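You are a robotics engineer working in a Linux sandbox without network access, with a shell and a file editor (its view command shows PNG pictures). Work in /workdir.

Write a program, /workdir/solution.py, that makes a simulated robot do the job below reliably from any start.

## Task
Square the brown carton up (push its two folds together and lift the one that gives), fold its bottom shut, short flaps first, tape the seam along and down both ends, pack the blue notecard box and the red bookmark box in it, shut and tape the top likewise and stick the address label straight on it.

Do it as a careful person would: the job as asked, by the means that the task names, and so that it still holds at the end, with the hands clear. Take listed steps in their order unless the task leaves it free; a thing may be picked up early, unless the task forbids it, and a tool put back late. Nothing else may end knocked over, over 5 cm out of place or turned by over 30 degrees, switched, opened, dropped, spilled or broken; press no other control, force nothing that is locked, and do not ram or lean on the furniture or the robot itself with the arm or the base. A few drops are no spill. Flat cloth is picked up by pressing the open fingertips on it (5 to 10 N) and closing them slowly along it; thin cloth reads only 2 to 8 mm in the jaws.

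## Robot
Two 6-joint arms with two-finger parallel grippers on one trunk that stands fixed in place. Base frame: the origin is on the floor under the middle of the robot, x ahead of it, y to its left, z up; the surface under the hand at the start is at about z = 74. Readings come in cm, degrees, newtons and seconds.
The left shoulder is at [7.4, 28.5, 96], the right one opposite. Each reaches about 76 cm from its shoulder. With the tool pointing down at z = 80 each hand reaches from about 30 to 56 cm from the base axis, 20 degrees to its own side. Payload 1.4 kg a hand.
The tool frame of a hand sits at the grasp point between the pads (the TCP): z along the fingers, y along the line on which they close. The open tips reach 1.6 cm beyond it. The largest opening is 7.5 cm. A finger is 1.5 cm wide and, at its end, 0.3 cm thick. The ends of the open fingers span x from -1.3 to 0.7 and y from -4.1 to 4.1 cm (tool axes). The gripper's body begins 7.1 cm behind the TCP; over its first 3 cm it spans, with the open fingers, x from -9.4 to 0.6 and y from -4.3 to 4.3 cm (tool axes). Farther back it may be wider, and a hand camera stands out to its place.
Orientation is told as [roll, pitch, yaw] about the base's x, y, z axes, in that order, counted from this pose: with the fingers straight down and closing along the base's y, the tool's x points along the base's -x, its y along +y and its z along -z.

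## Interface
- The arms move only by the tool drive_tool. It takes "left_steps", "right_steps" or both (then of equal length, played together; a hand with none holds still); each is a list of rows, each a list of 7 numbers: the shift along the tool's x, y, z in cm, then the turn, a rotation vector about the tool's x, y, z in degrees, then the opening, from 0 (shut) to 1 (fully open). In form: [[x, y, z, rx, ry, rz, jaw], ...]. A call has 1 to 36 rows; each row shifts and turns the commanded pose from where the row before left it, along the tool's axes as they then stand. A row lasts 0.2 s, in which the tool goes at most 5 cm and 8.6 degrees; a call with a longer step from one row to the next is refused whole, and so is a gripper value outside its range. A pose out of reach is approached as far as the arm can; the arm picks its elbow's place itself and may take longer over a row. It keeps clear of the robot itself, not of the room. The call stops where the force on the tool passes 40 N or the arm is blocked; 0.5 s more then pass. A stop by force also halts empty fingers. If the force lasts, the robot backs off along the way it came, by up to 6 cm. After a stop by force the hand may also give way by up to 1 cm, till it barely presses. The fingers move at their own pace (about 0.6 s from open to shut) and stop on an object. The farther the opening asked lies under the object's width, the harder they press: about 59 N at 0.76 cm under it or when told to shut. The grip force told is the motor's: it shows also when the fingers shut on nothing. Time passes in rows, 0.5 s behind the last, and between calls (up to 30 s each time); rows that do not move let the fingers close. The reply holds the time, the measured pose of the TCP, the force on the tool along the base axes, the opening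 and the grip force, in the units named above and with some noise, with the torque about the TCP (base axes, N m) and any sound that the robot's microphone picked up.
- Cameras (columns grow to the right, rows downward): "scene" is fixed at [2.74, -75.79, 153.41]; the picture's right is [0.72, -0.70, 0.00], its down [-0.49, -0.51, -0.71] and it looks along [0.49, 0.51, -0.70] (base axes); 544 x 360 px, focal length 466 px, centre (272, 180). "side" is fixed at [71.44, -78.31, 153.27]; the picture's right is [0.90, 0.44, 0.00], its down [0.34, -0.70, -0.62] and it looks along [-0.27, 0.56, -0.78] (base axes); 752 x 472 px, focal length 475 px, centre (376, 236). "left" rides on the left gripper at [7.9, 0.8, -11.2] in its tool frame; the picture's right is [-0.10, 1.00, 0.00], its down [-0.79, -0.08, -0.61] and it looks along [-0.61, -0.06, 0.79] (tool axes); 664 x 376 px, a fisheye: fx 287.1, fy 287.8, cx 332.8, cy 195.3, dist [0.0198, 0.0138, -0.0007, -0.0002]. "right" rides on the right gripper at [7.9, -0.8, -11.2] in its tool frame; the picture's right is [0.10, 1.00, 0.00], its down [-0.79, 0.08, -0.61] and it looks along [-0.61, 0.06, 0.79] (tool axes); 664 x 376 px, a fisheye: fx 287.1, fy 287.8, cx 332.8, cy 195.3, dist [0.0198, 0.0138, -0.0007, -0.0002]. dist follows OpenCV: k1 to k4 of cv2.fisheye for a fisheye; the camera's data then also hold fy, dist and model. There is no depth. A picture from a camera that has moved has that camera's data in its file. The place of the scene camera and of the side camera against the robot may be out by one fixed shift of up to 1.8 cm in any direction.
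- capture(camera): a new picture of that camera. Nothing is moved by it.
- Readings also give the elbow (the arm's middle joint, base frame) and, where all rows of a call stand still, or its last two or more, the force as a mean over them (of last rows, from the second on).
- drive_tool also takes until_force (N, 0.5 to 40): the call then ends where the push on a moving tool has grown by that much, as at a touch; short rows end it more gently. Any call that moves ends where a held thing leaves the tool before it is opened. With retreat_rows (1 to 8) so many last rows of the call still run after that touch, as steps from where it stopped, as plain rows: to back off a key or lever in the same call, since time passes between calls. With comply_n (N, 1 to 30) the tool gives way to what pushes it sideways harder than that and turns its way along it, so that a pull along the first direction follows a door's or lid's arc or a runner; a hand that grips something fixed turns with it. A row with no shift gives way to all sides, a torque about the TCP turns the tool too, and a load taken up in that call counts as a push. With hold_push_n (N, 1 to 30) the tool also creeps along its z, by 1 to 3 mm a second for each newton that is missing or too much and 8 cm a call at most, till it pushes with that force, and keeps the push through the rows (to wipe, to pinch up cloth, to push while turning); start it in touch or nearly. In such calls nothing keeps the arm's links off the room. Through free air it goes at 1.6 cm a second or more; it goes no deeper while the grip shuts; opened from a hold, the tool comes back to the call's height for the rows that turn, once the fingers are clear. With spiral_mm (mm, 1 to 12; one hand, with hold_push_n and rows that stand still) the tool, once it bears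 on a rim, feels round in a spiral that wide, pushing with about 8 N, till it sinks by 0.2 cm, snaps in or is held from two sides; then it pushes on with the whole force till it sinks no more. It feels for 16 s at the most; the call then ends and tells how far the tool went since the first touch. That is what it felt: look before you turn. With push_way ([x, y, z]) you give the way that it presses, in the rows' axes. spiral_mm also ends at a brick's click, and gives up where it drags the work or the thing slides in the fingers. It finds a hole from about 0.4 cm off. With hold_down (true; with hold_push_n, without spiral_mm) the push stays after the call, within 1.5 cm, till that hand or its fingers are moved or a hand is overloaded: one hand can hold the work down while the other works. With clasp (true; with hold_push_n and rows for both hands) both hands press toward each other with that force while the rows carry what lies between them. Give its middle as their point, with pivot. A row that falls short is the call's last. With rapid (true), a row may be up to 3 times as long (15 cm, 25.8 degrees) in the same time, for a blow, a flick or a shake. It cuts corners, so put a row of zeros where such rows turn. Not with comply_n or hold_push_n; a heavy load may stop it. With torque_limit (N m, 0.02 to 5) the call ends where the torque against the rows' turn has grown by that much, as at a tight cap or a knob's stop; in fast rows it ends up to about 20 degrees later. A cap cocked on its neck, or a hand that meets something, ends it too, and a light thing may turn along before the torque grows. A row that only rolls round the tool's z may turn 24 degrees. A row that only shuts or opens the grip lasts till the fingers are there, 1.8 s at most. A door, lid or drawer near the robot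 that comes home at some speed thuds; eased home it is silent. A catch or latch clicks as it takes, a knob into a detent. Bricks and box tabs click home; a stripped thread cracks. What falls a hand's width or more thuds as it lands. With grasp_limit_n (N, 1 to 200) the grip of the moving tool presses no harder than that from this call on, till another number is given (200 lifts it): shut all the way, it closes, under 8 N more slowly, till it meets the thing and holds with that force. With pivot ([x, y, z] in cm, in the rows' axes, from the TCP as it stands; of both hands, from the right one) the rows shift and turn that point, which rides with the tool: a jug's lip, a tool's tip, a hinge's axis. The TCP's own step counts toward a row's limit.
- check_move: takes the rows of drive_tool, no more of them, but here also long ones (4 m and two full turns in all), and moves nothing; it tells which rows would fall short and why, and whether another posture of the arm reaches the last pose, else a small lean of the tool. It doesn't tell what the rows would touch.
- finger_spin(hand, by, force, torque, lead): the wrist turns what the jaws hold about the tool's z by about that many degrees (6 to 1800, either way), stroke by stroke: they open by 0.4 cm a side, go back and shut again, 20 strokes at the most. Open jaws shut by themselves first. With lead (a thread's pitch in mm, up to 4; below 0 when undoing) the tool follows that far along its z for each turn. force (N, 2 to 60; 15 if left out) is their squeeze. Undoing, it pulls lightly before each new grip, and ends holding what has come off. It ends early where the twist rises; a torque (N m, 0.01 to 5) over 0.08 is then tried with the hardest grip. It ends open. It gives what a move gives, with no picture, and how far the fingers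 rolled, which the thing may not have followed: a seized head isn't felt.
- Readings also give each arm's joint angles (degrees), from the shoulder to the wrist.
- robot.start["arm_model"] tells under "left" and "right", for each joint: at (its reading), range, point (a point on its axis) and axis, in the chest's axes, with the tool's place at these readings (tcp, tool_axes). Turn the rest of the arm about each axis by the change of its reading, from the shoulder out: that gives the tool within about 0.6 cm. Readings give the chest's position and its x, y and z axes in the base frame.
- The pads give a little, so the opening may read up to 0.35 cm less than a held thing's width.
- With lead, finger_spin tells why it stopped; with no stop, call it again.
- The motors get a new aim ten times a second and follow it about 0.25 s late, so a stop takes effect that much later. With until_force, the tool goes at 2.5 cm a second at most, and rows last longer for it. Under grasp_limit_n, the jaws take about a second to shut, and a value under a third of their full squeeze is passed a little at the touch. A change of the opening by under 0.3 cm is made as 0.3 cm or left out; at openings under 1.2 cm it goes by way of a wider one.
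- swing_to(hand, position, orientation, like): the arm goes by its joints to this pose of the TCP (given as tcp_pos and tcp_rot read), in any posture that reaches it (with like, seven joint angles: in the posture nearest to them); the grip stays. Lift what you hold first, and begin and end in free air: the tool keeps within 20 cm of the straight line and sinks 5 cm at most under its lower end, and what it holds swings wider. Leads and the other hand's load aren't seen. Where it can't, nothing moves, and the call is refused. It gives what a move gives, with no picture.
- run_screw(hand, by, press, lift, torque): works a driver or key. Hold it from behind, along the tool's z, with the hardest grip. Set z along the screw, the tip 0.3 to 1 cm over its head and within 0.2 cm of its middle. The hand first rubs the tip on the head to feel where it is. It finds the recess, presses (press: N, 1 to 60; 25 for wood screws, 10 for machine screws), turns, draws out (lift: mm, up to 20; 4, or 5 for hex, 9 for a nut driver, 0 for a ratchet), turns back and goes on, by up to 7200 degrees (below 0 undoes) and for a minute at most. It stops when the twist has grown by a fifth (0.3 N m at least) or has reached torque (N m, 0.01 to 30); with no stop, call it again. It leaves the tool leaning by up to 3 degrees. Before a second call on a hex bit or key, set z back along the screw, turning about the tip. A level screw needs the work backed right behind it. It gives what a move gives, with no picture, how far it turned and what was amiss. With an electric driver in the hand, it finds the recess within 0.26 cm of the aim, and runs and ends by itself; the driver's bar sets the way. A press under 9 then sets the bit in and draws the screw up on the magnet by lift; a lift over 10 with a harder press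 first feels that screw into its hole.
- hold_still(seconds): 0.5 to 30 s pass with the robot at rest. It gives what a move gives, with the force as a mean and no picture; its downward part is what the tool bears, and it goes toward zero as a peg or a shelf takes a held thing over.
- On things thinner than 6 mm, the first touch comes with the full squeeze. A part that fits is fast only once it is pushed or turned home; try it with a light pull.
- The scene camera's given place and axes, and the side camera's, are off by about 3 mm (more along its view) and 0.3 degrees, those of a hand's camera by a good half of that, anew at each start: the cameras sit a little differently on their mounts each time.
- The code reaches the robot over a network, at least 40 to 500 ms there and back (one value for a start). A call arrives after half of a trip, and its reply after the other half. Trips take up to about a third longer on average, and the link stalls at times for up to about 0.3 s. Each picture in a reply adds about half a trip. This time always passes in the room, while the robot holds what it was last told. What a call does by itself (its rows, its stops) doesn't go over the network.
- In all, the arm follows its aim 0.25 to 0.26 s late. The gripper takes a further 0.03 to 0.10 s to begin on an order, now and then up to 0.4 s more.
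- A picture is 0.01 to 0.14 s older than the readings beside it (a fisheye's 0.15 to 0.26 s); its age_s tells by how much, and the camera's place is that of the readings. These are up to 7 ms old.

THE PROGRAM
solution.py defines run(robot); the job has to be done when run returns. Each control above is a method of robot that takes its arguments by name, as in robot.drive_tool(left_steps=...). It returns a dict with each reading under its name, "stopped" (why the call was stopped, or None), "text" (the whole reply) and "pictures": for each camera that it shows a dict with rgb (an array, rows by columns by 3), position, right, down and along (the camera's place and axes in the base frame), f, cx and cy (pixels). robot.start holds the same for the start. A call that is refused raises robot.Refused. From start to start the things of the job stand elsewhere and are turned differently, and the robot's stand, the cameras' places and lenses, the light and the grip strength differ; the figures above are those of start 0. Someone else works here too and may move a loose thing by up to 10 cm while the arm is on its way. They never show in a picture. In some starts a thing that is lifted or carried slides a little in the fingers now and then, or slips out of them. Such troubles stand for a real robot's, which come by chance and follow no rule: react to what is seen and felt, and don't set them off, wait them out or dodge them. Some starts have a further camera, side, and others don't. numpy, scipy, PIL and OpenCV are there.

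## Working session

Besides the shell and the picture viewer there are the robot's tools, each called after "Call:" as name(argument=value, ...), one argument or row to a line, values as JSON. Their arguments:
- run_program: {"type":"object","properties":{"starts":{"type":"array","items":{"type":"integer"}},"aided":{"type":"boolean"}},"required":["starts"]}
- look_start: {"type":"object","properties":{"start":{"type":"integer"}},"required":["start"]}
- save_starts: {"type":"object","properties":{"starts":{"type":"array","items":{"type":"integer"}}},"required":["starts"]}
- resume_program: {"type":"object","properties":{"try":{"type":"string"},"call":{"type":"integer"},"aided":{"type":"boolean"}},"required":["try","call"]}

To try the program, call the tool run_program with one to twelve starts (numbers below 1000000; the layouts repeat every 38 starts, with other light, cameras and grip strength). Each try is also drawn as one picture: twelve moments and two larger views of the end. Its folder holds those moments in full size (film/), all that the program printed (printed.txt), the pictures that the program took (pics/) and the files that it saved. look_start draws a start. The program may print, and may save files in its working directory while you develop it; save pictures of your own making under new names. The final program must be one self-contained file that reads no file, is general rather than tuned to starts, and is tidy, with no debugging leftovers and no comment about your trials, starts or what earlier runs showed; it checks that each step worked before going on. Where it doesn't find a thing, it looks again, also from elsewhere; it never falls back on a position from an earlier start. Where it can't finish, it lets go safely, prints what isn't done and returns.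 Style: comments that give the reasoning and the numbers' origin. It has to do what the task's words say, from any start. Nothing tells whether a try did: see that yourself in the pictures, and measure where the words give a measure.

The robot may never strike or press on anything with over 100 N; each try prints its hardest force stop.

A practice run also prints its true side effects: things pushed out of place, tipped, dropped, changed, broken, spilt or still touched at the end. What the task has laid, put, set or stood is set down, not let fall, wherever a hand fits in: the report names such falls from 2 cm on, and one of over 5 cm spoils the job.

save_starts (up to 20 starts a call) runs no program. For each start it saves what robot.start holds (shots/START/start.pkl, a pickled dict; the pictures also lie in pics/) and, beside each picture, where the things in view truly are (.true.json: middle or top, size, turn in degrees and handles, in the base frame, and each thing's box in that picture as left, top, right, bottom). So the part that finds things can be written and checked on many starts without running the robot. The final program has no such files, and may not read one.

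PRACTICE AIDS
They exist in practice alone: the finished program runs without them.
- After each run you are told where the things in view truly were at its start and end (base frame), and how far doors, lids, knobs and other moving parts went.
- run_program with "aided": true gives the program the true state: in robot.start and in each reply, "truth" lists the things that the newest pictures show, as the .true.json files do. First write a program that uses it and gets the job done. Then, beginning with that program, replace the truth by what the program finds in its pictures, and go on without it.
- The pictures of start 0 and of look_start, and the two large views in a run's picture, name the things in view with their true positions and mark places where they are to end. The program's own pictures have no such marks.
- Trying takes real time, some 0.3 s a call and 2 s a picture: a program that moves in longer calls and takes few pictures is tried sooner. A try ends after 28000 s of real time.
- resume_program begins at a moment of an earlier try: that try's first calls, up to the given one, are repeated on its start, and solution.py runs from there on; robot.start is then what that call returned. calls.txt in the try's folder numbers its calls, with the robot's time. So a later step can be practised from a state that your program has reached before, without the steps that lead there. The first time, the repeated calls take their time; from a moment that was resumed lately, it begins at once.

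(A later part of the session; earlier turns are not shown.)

```bash
cd /workdir && ./lg | sed 's/ dz[-0-9.]*//' | head -16; ./vw $(ls runs | tail -1 | cut -c1-3) scene 5 44 -20 91 22 260; cp v/a.png v/b.png; ./pv 42 left 2 2 1; python3 -c "
import cv2,numpy as np
a=cv2.imread('v/a.png');b=cv2.imread('v/b.png');w=max(a.shape[1],b.shape[1])
cv2.imwrite('v/a.png',np.vstack([np.pad(x,((0,0),(0,w-x.shape[1]),(0,0))) for x in(b,a)]))"
```

```text
 c[43.5 -11.5 86.1] hd95 th90 sh89 B:90,90,90,89 T:0,-0,-0,2 L[42.9 -8.6 91.5] e[0.2 -0.1 0.2] F[-0.4 -0.8 11.0] w2.7 R[38.3 -54.1 82.8] e[-0.2 0.2 -0.4] F[-0.4 0.3 -3.7] w2.2
 roller [53.9 -41.6 84.1] true-read [0.7 0.2 -0.1] F [-0.4 0.3 -3.7] 
   STOP stopped in row 20 (right hand): the held thing left the tool; the commanded pose is now the measured one
pre roller [48.6 -27.9 89.7] true-read [-5.9 -15.4 -19.6] F [-0.7 2.1 -0.2] 
touch roller [48.2 -23.3 89.9] true-read [-5.5 -19.6 -19.6] F [0.7 0.4 1.3] 
press roller [47.0 -18.7 90.1] true-read [-5.1 -22.9 -19.3] F [-0.8 0.1 0.7] 
 c[43.5 -11.3 86.1] hd95 th90 sh89 B:89,89,75,71 T:0,1,-0,2 L[43.8 -9.8 93.6] e[1.0 -1.3 2.3] F[-0.1 -0.9 2.9] w2.7 R[47.1 -24.9 109.1] e[0.6 2.7 4.0] F[-0.8 0.1 0.7] w0.0
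up roller [47.1 -18.2 93.7] true-read [-5.0 -23.8 -23.1] F [0.1 0.4 0.2] 
top roller [42.8 -20.5 90.8] true-read [-2.5 -26.3 -21.6] F [-2.3 -1.8 -2.5] 
 c[43.5 -11.3 86.1] hd95 th90 sh89 B:89,89,76,71 T:0,1,-0,2 L[43.8 -9.7 93.6] e[1.0 -1.2 2.3] F[0.7 -0.1 2.8] w2.7 R[45.3 -19.6 110.5] e[-0.4 -0.3 -1.7] F[-2.3 -1.8 -2.5] w0.0
top roller [42.4 -16.6 90.9] true-read [-2.1 -30.3 -21.7] F [-0.4 -0.7 0.2] 
 c[43.5 -11.3 86.1] hd95 th90 sh89 B:89,89,76,71 T:0,1,-0,2 L[43.8 -9.7 93.6] e[1.0 -1.2 2.3] F[-0.3 -0.6 3.2] w2.7 R[44.9 -15.6 110.6] e[-0.4 -0.3 -1.5] F[-0.4 -0.7 0.2] w0.0
```

View /workdir/v/a.png

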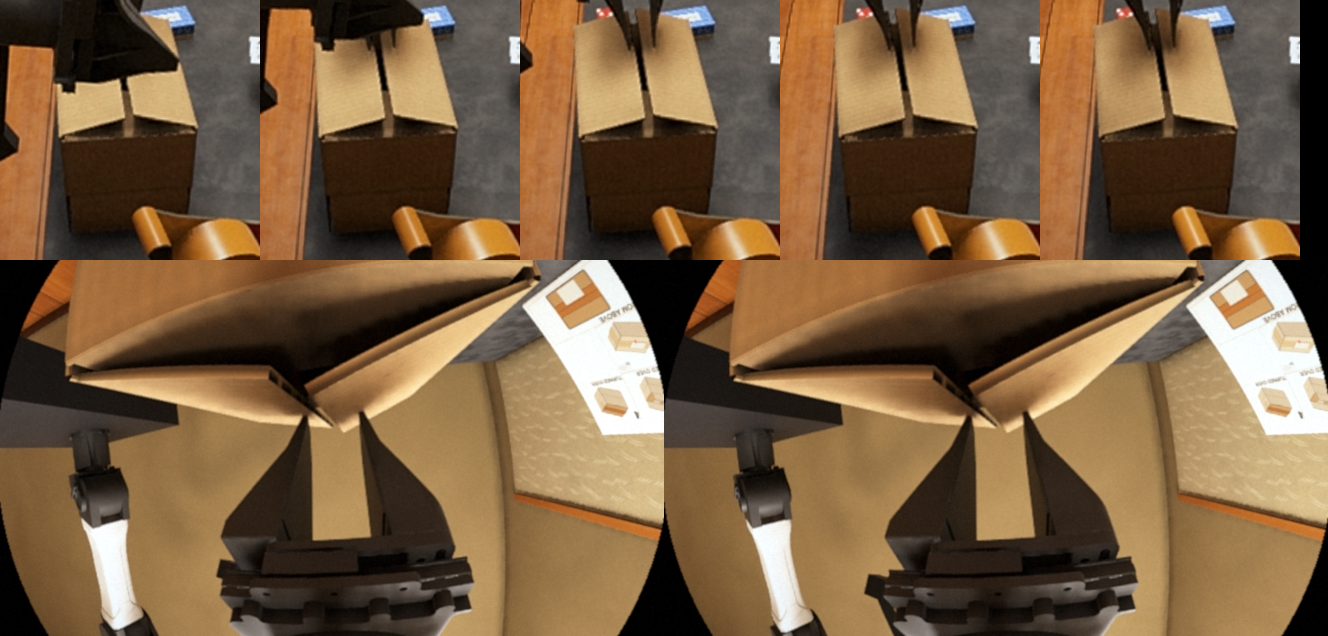

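```bash
cd /workdir; cat src/00_head.py; cat src/10_arm.py
```

```text
"""Square a flat carton up, close and tape its bottom, pack it, close and tape its top, label it.

Lengths are in cm, angles in degrees, forces in N, all in the robot's base frame.
"""
from dataclasses import dataclass, field, replace

import cv2
import numpy as np
from scipy.optimize import least_squares
from scipy.spatial.transform import Rotation

X, Y, Z = np.eye(3)
HANDS = ("left", "right")
TABLE = 74.0


class GiveUp(Exception):
    """A step could not be done; the message says which."""


# ---------------------------------------------------------------- geometry

def vec(*values):
    return np.array(values if len(values) > 1 else values[0], float)


def unit(v):
    return vec(v) / np.linalg.norm(v)


def sin(degrees):
    return np.sin(np.radians(degrees))


def cos(degrees):
    return np.cos(np.radians(degrees))


def wrap(degrees, period=360):
    return (degrees + period / 2) % period - period / 2


def heading(v):
    return np.degrees(np.arctan2(v[1], v[0]))


def level(degrees):
    """The level direction with that heading."""
    return vec(cos(degrees), sin(degrees), 0)


def turned(turn):
    """The matrix of a rotation vector given in degrees."""
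    return Rotation.from_rotvec(vec(turn), degrees=True).as_matrix()


def turn_of(matrix):
    return Rotation.from_matrix(matrix).as_rotvec(degrees=True)


def axes(z, x):
    """Tool axes with z along the fingers and x as near to the given x as can be."""
    z = unit(z)
    x = unit(x - z * (z @ x))
    return np.c_[x, np.cross(z, x), z]


DOWN = np.diag([-1.0, 1.0, -1.0])


def pointing(towards, tilt, roll=0):
    """Fingers tilted from straight down towards a heading; at roll 0 the camera is behind them."""
    return turned(Z * towards) @ turned(-Y * tilt) @ DOWN @ turned(Z * roll)


@dataclass
class Box:
    centre: np.ndarray
    axes: np.ndarray
    half: np.ndarray

    def distance(self, points):
        out = np.abs((points - self.centre) @ self.axes) - self.half
        return np.linalg.norm(np.maximum(out, 0), axis=-1) + np.minimum(out.max(axis=-1), 0)

    def corners(self):
        signs = vec([(x, y, z) for x in (-1, 1) for y in (-1, 1) for z in (-1, 1)])
        return self.centre + (signs * self.half) @ self.axes.T


def on_table(place, yaw, size):
    return Box(vec(place[0], place[1], TABLE + size[2] / 2), turned(Z * yaw), vec(size) / 2)


# ---------------------------------------------------------------- the arms

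# Lengths and limits as robot.start["arm_model"] gives them. The joints are counted alike for
# both arms: heading, shoulder, elbow, wrist pitch, wrist yaw (0 = straight), roll.
SHOULDER = {"left": vec(6, 30, 96), "right": vec(6, -30, 96)}
UPPER_ARM, FOREARM, ELBOW_SET, WRIST_LINK = 26.4, 25.23, 13.76, 7.42
TCP_FROM_WRIST = vec(4.46, 0, 16.6)
LOWEST = vec(-140, -88, 15, -88, -88, -118)
HIGHEST = vec(140, 118, 175, 88, 88, 118)
# N cm per degree: how far the joints trail their command under a load.
STIFFNESS = vec(140, 140, 140, 18, 18, 18)
TIP = vec(0, 0, 1.6)
OPENING = 7.5
# The beam that carries the arms.
CHEST = Box(vec(0, 0, 84), np.eye(3), vec(16, 45, 5))


def joints_for(hand, place, turn):
    wrist = place - turn @ TCP_FROM_WRIST - SHOULDER[hand]
    out = level(heading(wrist))
    fingers = turn[:, 2]
    pitch = np.arctan2(fingers @ out, -fingers[2])
    reach = wrist @ out - 2 - WRIST_LINK * np.sin(pitch)
    height = wrist[2] + WRIST_LINK * np.cos(pitch)
    span = (reach ** 2 + height ** 2 - UPPER_ARM ** 2 - FOREARM ** 2) / (2 * UPPER_ARM * FOREARM)
    bend = np.arccos(np.clip(span, -1, 1))
    lean = np.arctan2(reach, height) - np.arctan2(FOREARM * np.sin(bend),
                                                  UPPER_ARM + FOREARM * np.cos(bend))
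    back = -out * np.cos(pitch) - Z * np.sin(pitch)
    yaw = np.arcsin(np.clip(fingers[1] * out[0] - fingers[0] * out[1], -1, 1))
    roll = np.arctan2(turn[:, 0] @ np.cross(fingers, back), turn[:, 0] @ back)
    q = np.degrees([0, lean, bend, np.pi - pitch - lean - bend, yaw, roll])
    return q + vec(heading(wrist), 0, ELBOW_SET, -ELBOW_SET, 0, 0)


def slack(q):
    """Degrees left to the nearest joint limit; below 0 the pose is out of reach."""
    return np.minimum(q - LOWEST, HIGHEST - q).min(axis=-1)


class Posture:
    """Where the links are, for one set of joint angles or a whole array of them."""

    def __init__(self, hand, q):
        a = np.moveaxis(q, -1, 0)[..., None]
        out = X * cos(a[0]) + Y * sin(a[0])
        side = np.cross(Z, out)

        def in_plane(from_up):
            return out * sin(from_up) + Z * cos(from_up)

        self.hand = hand
        self.shoulder = SHOULDER[hand] + 2 * out
        self.elbow = self.shoulder + UPPER_ARM * in_plane(a[1])
        self.forearm_root = self.elbow + 6 * in_plane(a[1] + a[2] - 90)
        self.knuckle = self.elbow + FOREARM * in_plane(a[1] + a[2] - ELBOW_SET)
        link = in_plane(a[1] + a[2] + a[3])
        self.front = in_plane(a[1] + a[2] + a[3] - 90)
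        self.wrist = self.knuckle + WRIST_LINK * link
        z = link * cos(a[4]) + side * sin(a[4])
        x = -self.front * cos(a[5]) - np.cross(z, self.front) * sin(a[5])
        self.turn = np.stack([x, np.cross(z, x), z], axis=-1)
        self.place = self.wrist + self.turn @ TCP_FROM_WRIST
        self.joint_axes = (Z, side, side, side, self.front, z)

    def torques(self, force, point):
        pivots = (SHOULDER[self.hand], self.shoulder, self.elbow, self.knuckle, self.wrist, self.wrist)
        return vec([axis @ np.cross(point - pivot, force) for axis, pivot in zip(self.joint_axes, pivots)])

    def balls(self, in_hand):
        """Centres and radii of balls that fill the arm; in_hand lists those of the tool."""
        links = [(self.shoulder + (self.elbow - self.shoulder) * k, 4.5) for k in (0.3, 0.55, 0.8, 1)]
        links += [(self.forearm_root + (self.knuckle - self.forearm_root) * k, 3.8)
                  for k in np.linspace(0, 1, 6)]
        links += [(self.wrist + 6 * self.front, 4.3), (self.knuckle + 4 * self.front, 3)]
        held = self.place[..., None, :] + in_hand[:, :3] @ np.swapaxes(self.turn, -1, -2)
        centres = np.concatenate([np.stack([c for c, _ in links], axis=-2), held], axis=-2)
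        return centres, np.r_[[r for _, r in links], in_hand[:, 3]]


def hand_balls(jaw):
    """The gripper as balls (x, y, z, radius in the tool frame): wedge fingers, body, camera."""
    gap = jaw * OPENING / 2
    balls = [(-4.46, 0, z, 3.2) for z in (-11, -14, -17)]
    balls += [(2, 0, -12.5, 1), (4.5, 0, -12.5, 1), (8.3, 0, -12.6, 2.1)]
    for s in (-1, 1):
        balls += [(x, s * 2.8, -8.6, 1.9) for x in (-7.9, -4.4, -0.9)]
        balls += [(-0.2, s * (gap + 0.15), 0.9, 0.7), (-0.6, s * (gap + 0.3), -0.8, 1.1)]
        balls += [(x, s * (0.8 * gap + 0.5), -3, 1.3) for x in (-0.6, -2.6)]
        balls += [(x, s * (0.6 * gap + 0.9), -5.6, 1.5) for x in (-0.8, -4.4)]
    return vec(balls)


@dataclass
class Aim:
    """A pose for the TCP, the force that the tool is to exert there, and the jaws' opening."""
    place: np.ndarray
    turn: np.ndarray
    jaw: float = None
    force: np.ndarray = field(default_factory=lambda: np.zeros(3))
    contact: np.ndarray = field(default_factory=TIP.copy)

    def shifted(self, by):
        return replace(self, place=self.place + by)

    def backed(self, by):
        return Aim(self.place - by * self.turn[:, 2], self.turn, self.jaw)

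    def towards(self, other, k):
        return Aim(self.place + k * (other.place - self.place),
                   self.turn @ turned(k * turn_of(self.turn.T @ other.turn)),
                   other.jaw, self.force + k * (other.force - self.force), other.contact)

    @property
    def tip(self):
        return self.place + self.turn @ TIP


def tips_at(point, turn, jaw=None, force=(0, 0, 0)):
    return Aim(point - turn @ TIP, turn, jaw, vec(force))


@dataclass
class Load:
    """What a hand carries, in its tool frame."""
    weight: float = 0.0
    centre: np.ndarray = field(default_factory=lambda: np.zeros(3))
    balls: np.ndarray = field(default_factory=lambda: np.zeros((0, 4)))


class Arms:
    """Moves the arms to absolute poses, allowing for their softness and keeping clear of things."""

    def __init__(self, robot):
        self.robot = robot
        self.reply = robot.start
        self.load = {hand: Load() for hand in HANDS}
        self.aim = {hand: self.measured(hand) for hand in HANDS}
        self.command = dict(self.aim)
        self.random = np.random.default_rng(0)

    def measured(self, hand):
        turn = Rotation.from_euler("xyz", self.reply[hand + "_tcp_rot"], degrees=True).as_matrix()
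        return Aim(vec(self.reply[hand + "_tcp_pos"]), turn @ DOWN, min(1.0, self.width(hand) / OPENING))

    def width(self, hand):
        return max(0.0, self.reply[hand + "_grip_width"])

    def joints(self, hand, aim=None):
        aim = aim or self.aim[hand]
        return joints_for(hand, aim.place, aim.turn)

    def command_for(self, hand, aim):
        """The joints are springs: to exert a force, command them that far beyond the pose."""
        q = self.joints(hand, aim)
        if slack(q) < -1:
            raise GiveUp(f"the {hand} hand cannot reach {aim.place.round()}")
        posture, load = Posture(hand, q), self.load[hand]
        torque = posture.torques(aim.force, aim.place + aim.turn @ aim.contact)
        torque += posture.torques(load.weight * Z, aim.place + aim.turn @ load.centre)
        posture = Posture(hand, np.clip(q + torque / STIFFNESS, LOWEST + 1.5, HIGHEST - 1.5))
        return Aim(posture.place, posture.turn, aim.jaw)

    def move(self, step=2.0, turn=6.0, options=None, **ways):
        """Run through lists of aims, one list a hand, together; False if the robot stopped early."""
        ways = {hand: way if isinstance(way, list) else [way] for hand, way in ways.items()}
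        rows = {hand: [] for hand in ways}
        last = {hand: (self.aim[hand], self.command[hand]) for hand in ways}
        for aims in zip(*ways.values()):
            new, count = {}, 1
            for hand, aim in zip(ways, aims):
                aim = replace(aim, jaw=last[hand][0].jaw) if aim.jaw is None else aim
                new[hand] = (aim, self.command_for(hand, aim))
                before, after = last[hand][1], new[hand][1]
                count = max(count, np.linalg.norm(after.place - before.place) / step,
                            np.linalg.norm(turn_of(before.turn.T @ after.turn)) / turn)
            count = int(np.ceil(count - 1e-6))
            for hand in ways:
                rows[hand] += [tuple(a.towards(b, k / count) for a, b in zip(last[hand], new[hand]))
                               for k in range(1, count + 1)]
            last = new
        for first in range(0, len(rows[hand]), 36):
            if not self.send({hand: r[first:first + 36] for hand, r in rows.items()}, options or {}):
                return False
        return True

    def send(self, rows, options):
        steps = {}
        for hand, pairs in rows.items():
            steps[hand + "_steps"] = []
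            for aim, command in pairs:
                before = self.command[hand]
                row = [*((command.place - before.place) @ before.turn),
                       *turn_of(before.turn.T @ command.turn), command.jaw]
                steps[hand + "_steps"].append([float(v) for v in row])
                self.aim[hand], self.command[hand] = aim, command
        self.reply = self.robot.drive_tool(**steps, **options)
        stopped = self.reply["stopped"] or any("out of reach" in key for key in self.reply)
        if stopped:
            # After a stop the robot counts its rows from where the tool stands.
            for hand in rows:
                here = replace(self.measured(hand), jaw=self.aim[hand].jaw)
                self.aim[hand] = self.command[hand] = here
        return not stopped

    def grip(self, hand, jaw, **options):
        """Open or shut the jaws and return what they then hold."""
        self.move(options=options, **{hand: replace(self.aim[hand], jaw=jaw)})
        return self.width(hand)

    def balls(self, hand, q, jaw=None):
        in_hand = hand_balls(self.aim[hand].jaw if jaw is None else jaw)
        return Posture(hand, q).balls(np.r_[in_hand, self.load[hand].balls])

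    def clearance(self, hand, q, boxes, jaw=None, other_arm=True):
        """The least gap between that arm, at joint angles q, and the boxes, the chest and its twin."""
        centres, radii = self.balls(hand, q, jaw)
        gaps = [(box.distance(centres) - radii).min(axis=-1) for box in boxes]
        gaps.append((CHEST.distance(centres[..., 2:, :]) - radii[2:]).min(axis=-1))
        if other_arm:
            other = HANDS[hand == "left"]
            twin, twin_radii = self.balls(other, self.joints(other))
            apart = np.linalg.norm(centres[..., None, :] - twin, axis=-1)
            gaps.append((apart - radii[:, None] - twin_radii).min(axis=(-1, -2)) - 1)
        return np.min(gaps, axis=0)

    def route(self, hand, goal, boxes, jaw, margin):
        """Joint-space corners of a short way to the goal that keeps the margin, or None."""
        start = self.joints(hand)
        lever = vec(1, 1, 0.8, 0.5, 0.45, 0.3)
        ends = [(q, self.clearance(hand, q, boxes, jaw) - 0.3) for q in (start, goal)]

        def length(a, b):
            return np.linalg.norm((a - b) * lever, axis=-1)

        def free(a, b):
            q = np.linspace(a, b, int(length(a, b) / 2.5) + 2)
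            # Close to its ends the way may be as tight as they are.
            need = np.min([gap + 0.12 * length(q, end) for end, gap in ends], axis=0)
            return (self.clearance(hand, q, boxes, jaw) >= np.minimum(need, margin)).all()

        if free(start, goal):
            return [start, goal]
        for spread in (15, 30, 45):
            mix = self.random.uniform(-0.1, 1.1, (400, 1))
            via = start + mix * (goal - start) + self.random.normal(0, spread, (400, 6))
            via = via[slack(via) > 6]
            via = via[self.clearance(hand, via, boxes, jaw) > margin]
            via = via[np.argsort(length(via, start) + length(via, goal))][:70]
            near, far = [], []
            for q in via:
                from_start, to_goal = free(start, q), free(q, goal)
                if from_start and to_goal:
                    return [start, q, goal]
                near += [q] * bool(from_start)
                far += [q] * bool(to_goal)
            pairs = sorted(((a, b) for a in near for b in far),
                           key=lambda p: length(start, p[0]) + length(*p) + length(p[1], goal))
            for a, b in pairs[:80]:
                if free(a, b):
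                    return [start, a, b, goal]
        return None

    def travel(self, hand, aim, boxes):
        """Go through free air to the aim."""
        goal = self.joints(hand, aim)
        if slack(goal) < 0:
            raise GiveUp(f"the {hand} hand cannot reach {aim.place.round()}")
        jaw = self.aim[hand].jaw if aim.jaw is None else aim.jaw
        widest = max(jaw, self.aim[hand].jaw)
        for _ in range(3):
            # The tool cuts corners and trails its command by up to 2 cm in a quick move.
            corners = self.route(hand, goal, boxes, widest, 3) or self.route(hand, goal, boxes, widest, 1)
            if corners is None:
                break
            way = []
            for a, b in zip(corners, corners[1:]):
                posture = Posture(hand, np.linspace(a, b, int(np.abs(a - b).max() / 4) + 2)[1:])
                way += [Aim(p, t, jaw) for p, t in zip(posture.place, posture.turn)]
            if self.move(step=4.5, turn=8.4, **{hand: way}):
                return
        raise GiveUp(f"the {hand} hand finds no free way to {aim.place.round()}")
```

```bash
cd /workdir; cat dev/harness.py; cat x/e.py; ls; ls x dev
```

```text
# ================= dev harness (never part of the final program) =================
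import sys,os,glob,pickle,copy
sys.path.insert(0,'/workdir/dev')
import lib
np.set_printoptions(precision=2,suppress=True,linewidth=170)
LIVE=os.getcwd().startswith('/workdir/runs')
def _plain(a): return {h:(v.place,v.turn,v.jaw,v.force,v.contact) for h,v in a.items()}
class Spy:
    def __init__(s,robot):
        s.robot=robot; s.start=robot.start; s.Refused=robot.Refused; s.T={}; s.arms=None; s.r=robot.start; s.note(robot.start)
    def note(s,r):
        for t in r.get('truth',[]) or []: s.T[t['name']]=t
        if 't' in r: s.r=r
        if LIVE:
            st={} if s.arms is None else {'aim':_plain(s.arms.aim),'command':_plain(s.arms.command),'load':{h:(l.weight,l.centre,l.balls) for h,l in s.arms.load.items()}}
            with open('replies.pkl','ab') as f: pickle.dump(({k:v for k,v in r.items() if k not in('pictures','text')},st),f)
        if r.get('stopped'): print('   STOP',r['stopped'])
        if r.get('sound'): print('   SOUND',r['sound'])
        for k in r:
            if 'reach' in k or 'short' in k: print('   SHORT',k,r[k])
        return r
    def __getattr__(s,n):
        return lambda **kw:s.note(getattr(s.robot,n)(**kw))
def begin(robot,run=None,jaw=None):
    global S,ARMS
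    if LIVE: sys.stdout=open('log.txt','w',buffering=1)
    S=Spy(robot); ARMS=a=Arms(S); S.arms=a
    if run is not None:
        t=robot.start['t']; rs=lib.replies(run)
        start=int(glob.glob(f'/workdir/runs/{run:03d}_*')[0].split('start')[-1]); import json
        old={t['name']:t for f in glob.glob(f'/workdir/shots/{start%38}/pics/*.true.json') for t in json.load(open(f))['things']}
        for r,_ in rs:
            if r.get('t',0)<t+.06: old.update({x['name']:x for x in r.get('truth',[])})
        S.T={**old,**S.T}
        c=[c for r,c in rs if r.get('t') is not None and r['t']<t+0.06 and c][-1]
        if 'aim' in c:
            a.load={h:Load(*v) for h,v in c['load'].items()}
            if not robot.start.get('stopped'):
                a.aim={h:Aim(*v) for h,v in c['aim'].items()}; a.command={h:Aim(*v) for h,v in c['command'].items()}
        else:
            a.aim={h:Aim(*c[h],j) for h,j in zip(HANDS,jaw)}; a.command=dict(a.aim)
    return a
def cap(*cs):
    for c in cs: p=S.capture(camera=c)['pictures'][c]
    return p
def f1(v): return '['+' '.join(f'{x:.1f}' for x in v)+']'
def tframe():
    """truth: centre, long axis d (right->left wall), n (front->back), u (bottom->top)"""
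    g=lambda n:vec(S.T['brown carton '+n]['centre'])
    L,R=g('left wall'),g('right wall'); c=(L+R)/2
    return c,unit(L-R),unit(g('back wall')-c),-unit(S.T['brown carton back wall']['axis'])
def st(tag='',hands=HANDS,carton=True):
    o=tag
    if carton:
        c,d,n,u=tframe(); g=lambda n:f"{S.T['brown carton '+n]['now']:.0f}"
        o+=f" c{f1(c)} hd{heading(d):.0f} dz{d[2]:.2f} th{np.degrees(np.arctan2(-u[2],u@np.cross(d,Z))):.0f} sh{g('left wall')} B:"+','.join(g(w+' bottom flap') for w in('left','right','front','back'))+' T:'+','.join(g(w+' top flap') for w in('left','right','front','back'))
    for h in([hands] if isinstance(hands,str) else hands):
        m=ARMS.measured(h)
        o+=f" {h[0].upper()}{f1(m.tip)} e{f1(m.tip-ARMS.aim[h].tip)} F{f1(S.r[h+'_wrist_force'])} w{S.r[h+'_grip_width']:.1f}"
    print(o)
def things(skip=()):
    """truth boxes of everything but the carton, and the table"""
    o=[Box(vec(60,0,TABLE-5),np.eye(3),vec(42,120,5))]
    for n,t in S.T.items():
        if n in skip or 'carton' in n and n!='carton leaflet' or 'size' not in t or 'centre' not in t: continue
        if n=='carton leaflet': continue
        o.append(Box(vec(t['centre']),turned(Z*t['yaw']),vec(t['size'])/2+(0,0,.05)))
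    return o
def tube():
    c,d,n,u=tframe(); n=unit(np.cross(u,d)); return Box(c,np.c_[d,n,u],vec(10.9,7.6,12.2))
def hinge(n): return vec(S.T['brown carton '+n]['pivot'])
def ang(n): return S.T['brown carton '+n]['now']
def push(h):
    """force that the tool exerts at its tip and the left-over moment, from how far the joints trail the command"""
    m=ARMS.measured(h); q=ARMS.joints(h,m); P=Posture(h,q)
    tau=(ARMS.joints(h,ARMS.command[h])-q)*STIFFNESS
    J=vec([P.torques(e,m.tip) for e in np.eye(3)]).T; w=1/vec(100,100,100,15,15,15)
    return np.linalg.lstsq(J*w[:,None],tau*w,rcond=None)[0]
def fold(H,i,R,phi,jaw,F,r=5.6,down=0):
    """outer pad on a flap hinged at H that folds towards i"""
    side=-np.sign(i@R[:,1])*(jaw*3.75)*Y
    A=tips_at(H+r*(i*sin(phi)+Z*cos(phi))+.2*(Z*sin(phi)-i*cos(phi))-R@side,R,jaw,F*(i*cos(phi)-Z*sin(phi))-Z*down); A.contact=TIP+side
    return A
GUNB=vec([(x,3.45,0,1.8) for x in(-28,-25,-22,-19)]+[(-10+3*cos(k),6.05+3*sin(k),z,2.4) for k in range(0,360,60) for z in(-.8,.8)]+[(-1,1,z,2.2) for z in(-1,1)]+[(-4,1.5,0,2.5),(-16,2.5,0,2.5)])
GP,GR=lib.grip(1,15,20)
def gunload(gp,gR): return Load(4.3,(vec(-11,5,0)-gp)@gR,np.c_[(GUNB[:,:3]-gp)@gR,GUNB[:,3]])
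def gaim(P,G,F=(0,0,0)): return Aim(P+G@GP,G@GR,0,vec(F),-GP@GR)
def gnow():
    m=ARMS.measured('right'); G=m.turn@GR.T; return m.place-G@GP,G
def glog(tag=''):
    P,G=gnow(); t=S.T['red tape gun']
    print(tag,'roller',f1(P),'true-read',f1(vec(t['centre'])-(P+G@vec(-14.3,5.15,0))),'F',f1(S.r['right_wrist_force']),[{k:v for k,v in t.items() if k!='box'} for n,t in S.T.items() if 'tape' in n and n!='red tape gun'] or '')
def run(robot):
    global GR
    a=begin(robot,41); st(''); h='right'
    GR=turned(Z*6)@GR; glog()
    c,d,n,u=tframe(); n=np.cross(d,Z); mid=vec(c[0],c[1],91.2)
    W=things(['red tape gun'])+[Box(c-Z*3.5,turned(Z*heading(d)),vec(11,7.6,9))]
    def g(s,z,l,fd=0,fz=0): return gaim(mid+d*s+Z*z,lib.gunR(d,l),d*fd+Z*fz)
    a.move(left=replace(a.aim['left'],force=-Z*12))
    a.travel(h,g(-16,-5.5,-3),W); cap('scene','side'); glog('pre')
    a.move(right=g(-11.8,-5.5,-3),step=1); glog('touch'); a.move(right=g(-11.8,-5.5,-3,4),step=.7); glog('press'); st(); cap('scene')
    a.move(right=g(-11.8,-2,0,4),step=.7); glog('up'); cap('scene')
    a.move(right=[g(-11.8,0,0,4),g(-11.5,.8,3,3,-3),g(-10.7,1.1,6,0,-5),g(-8,1.1,10,0,-6)],step=.7); glog('top'); st(); cap('scene','left')
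    a.move(right=[g(-4,1.1,10,0,-6)],step=.7); glog('top'); st(); cap('scene','left','side')
dev
lg
pics
pv
runs
shots
solution.py
src
start0
v
vw
x
dev:
__pycache__
build.py
core.py
cs.py
gs.py
harness.py
lib.py
mock.py

x:
e.py
```

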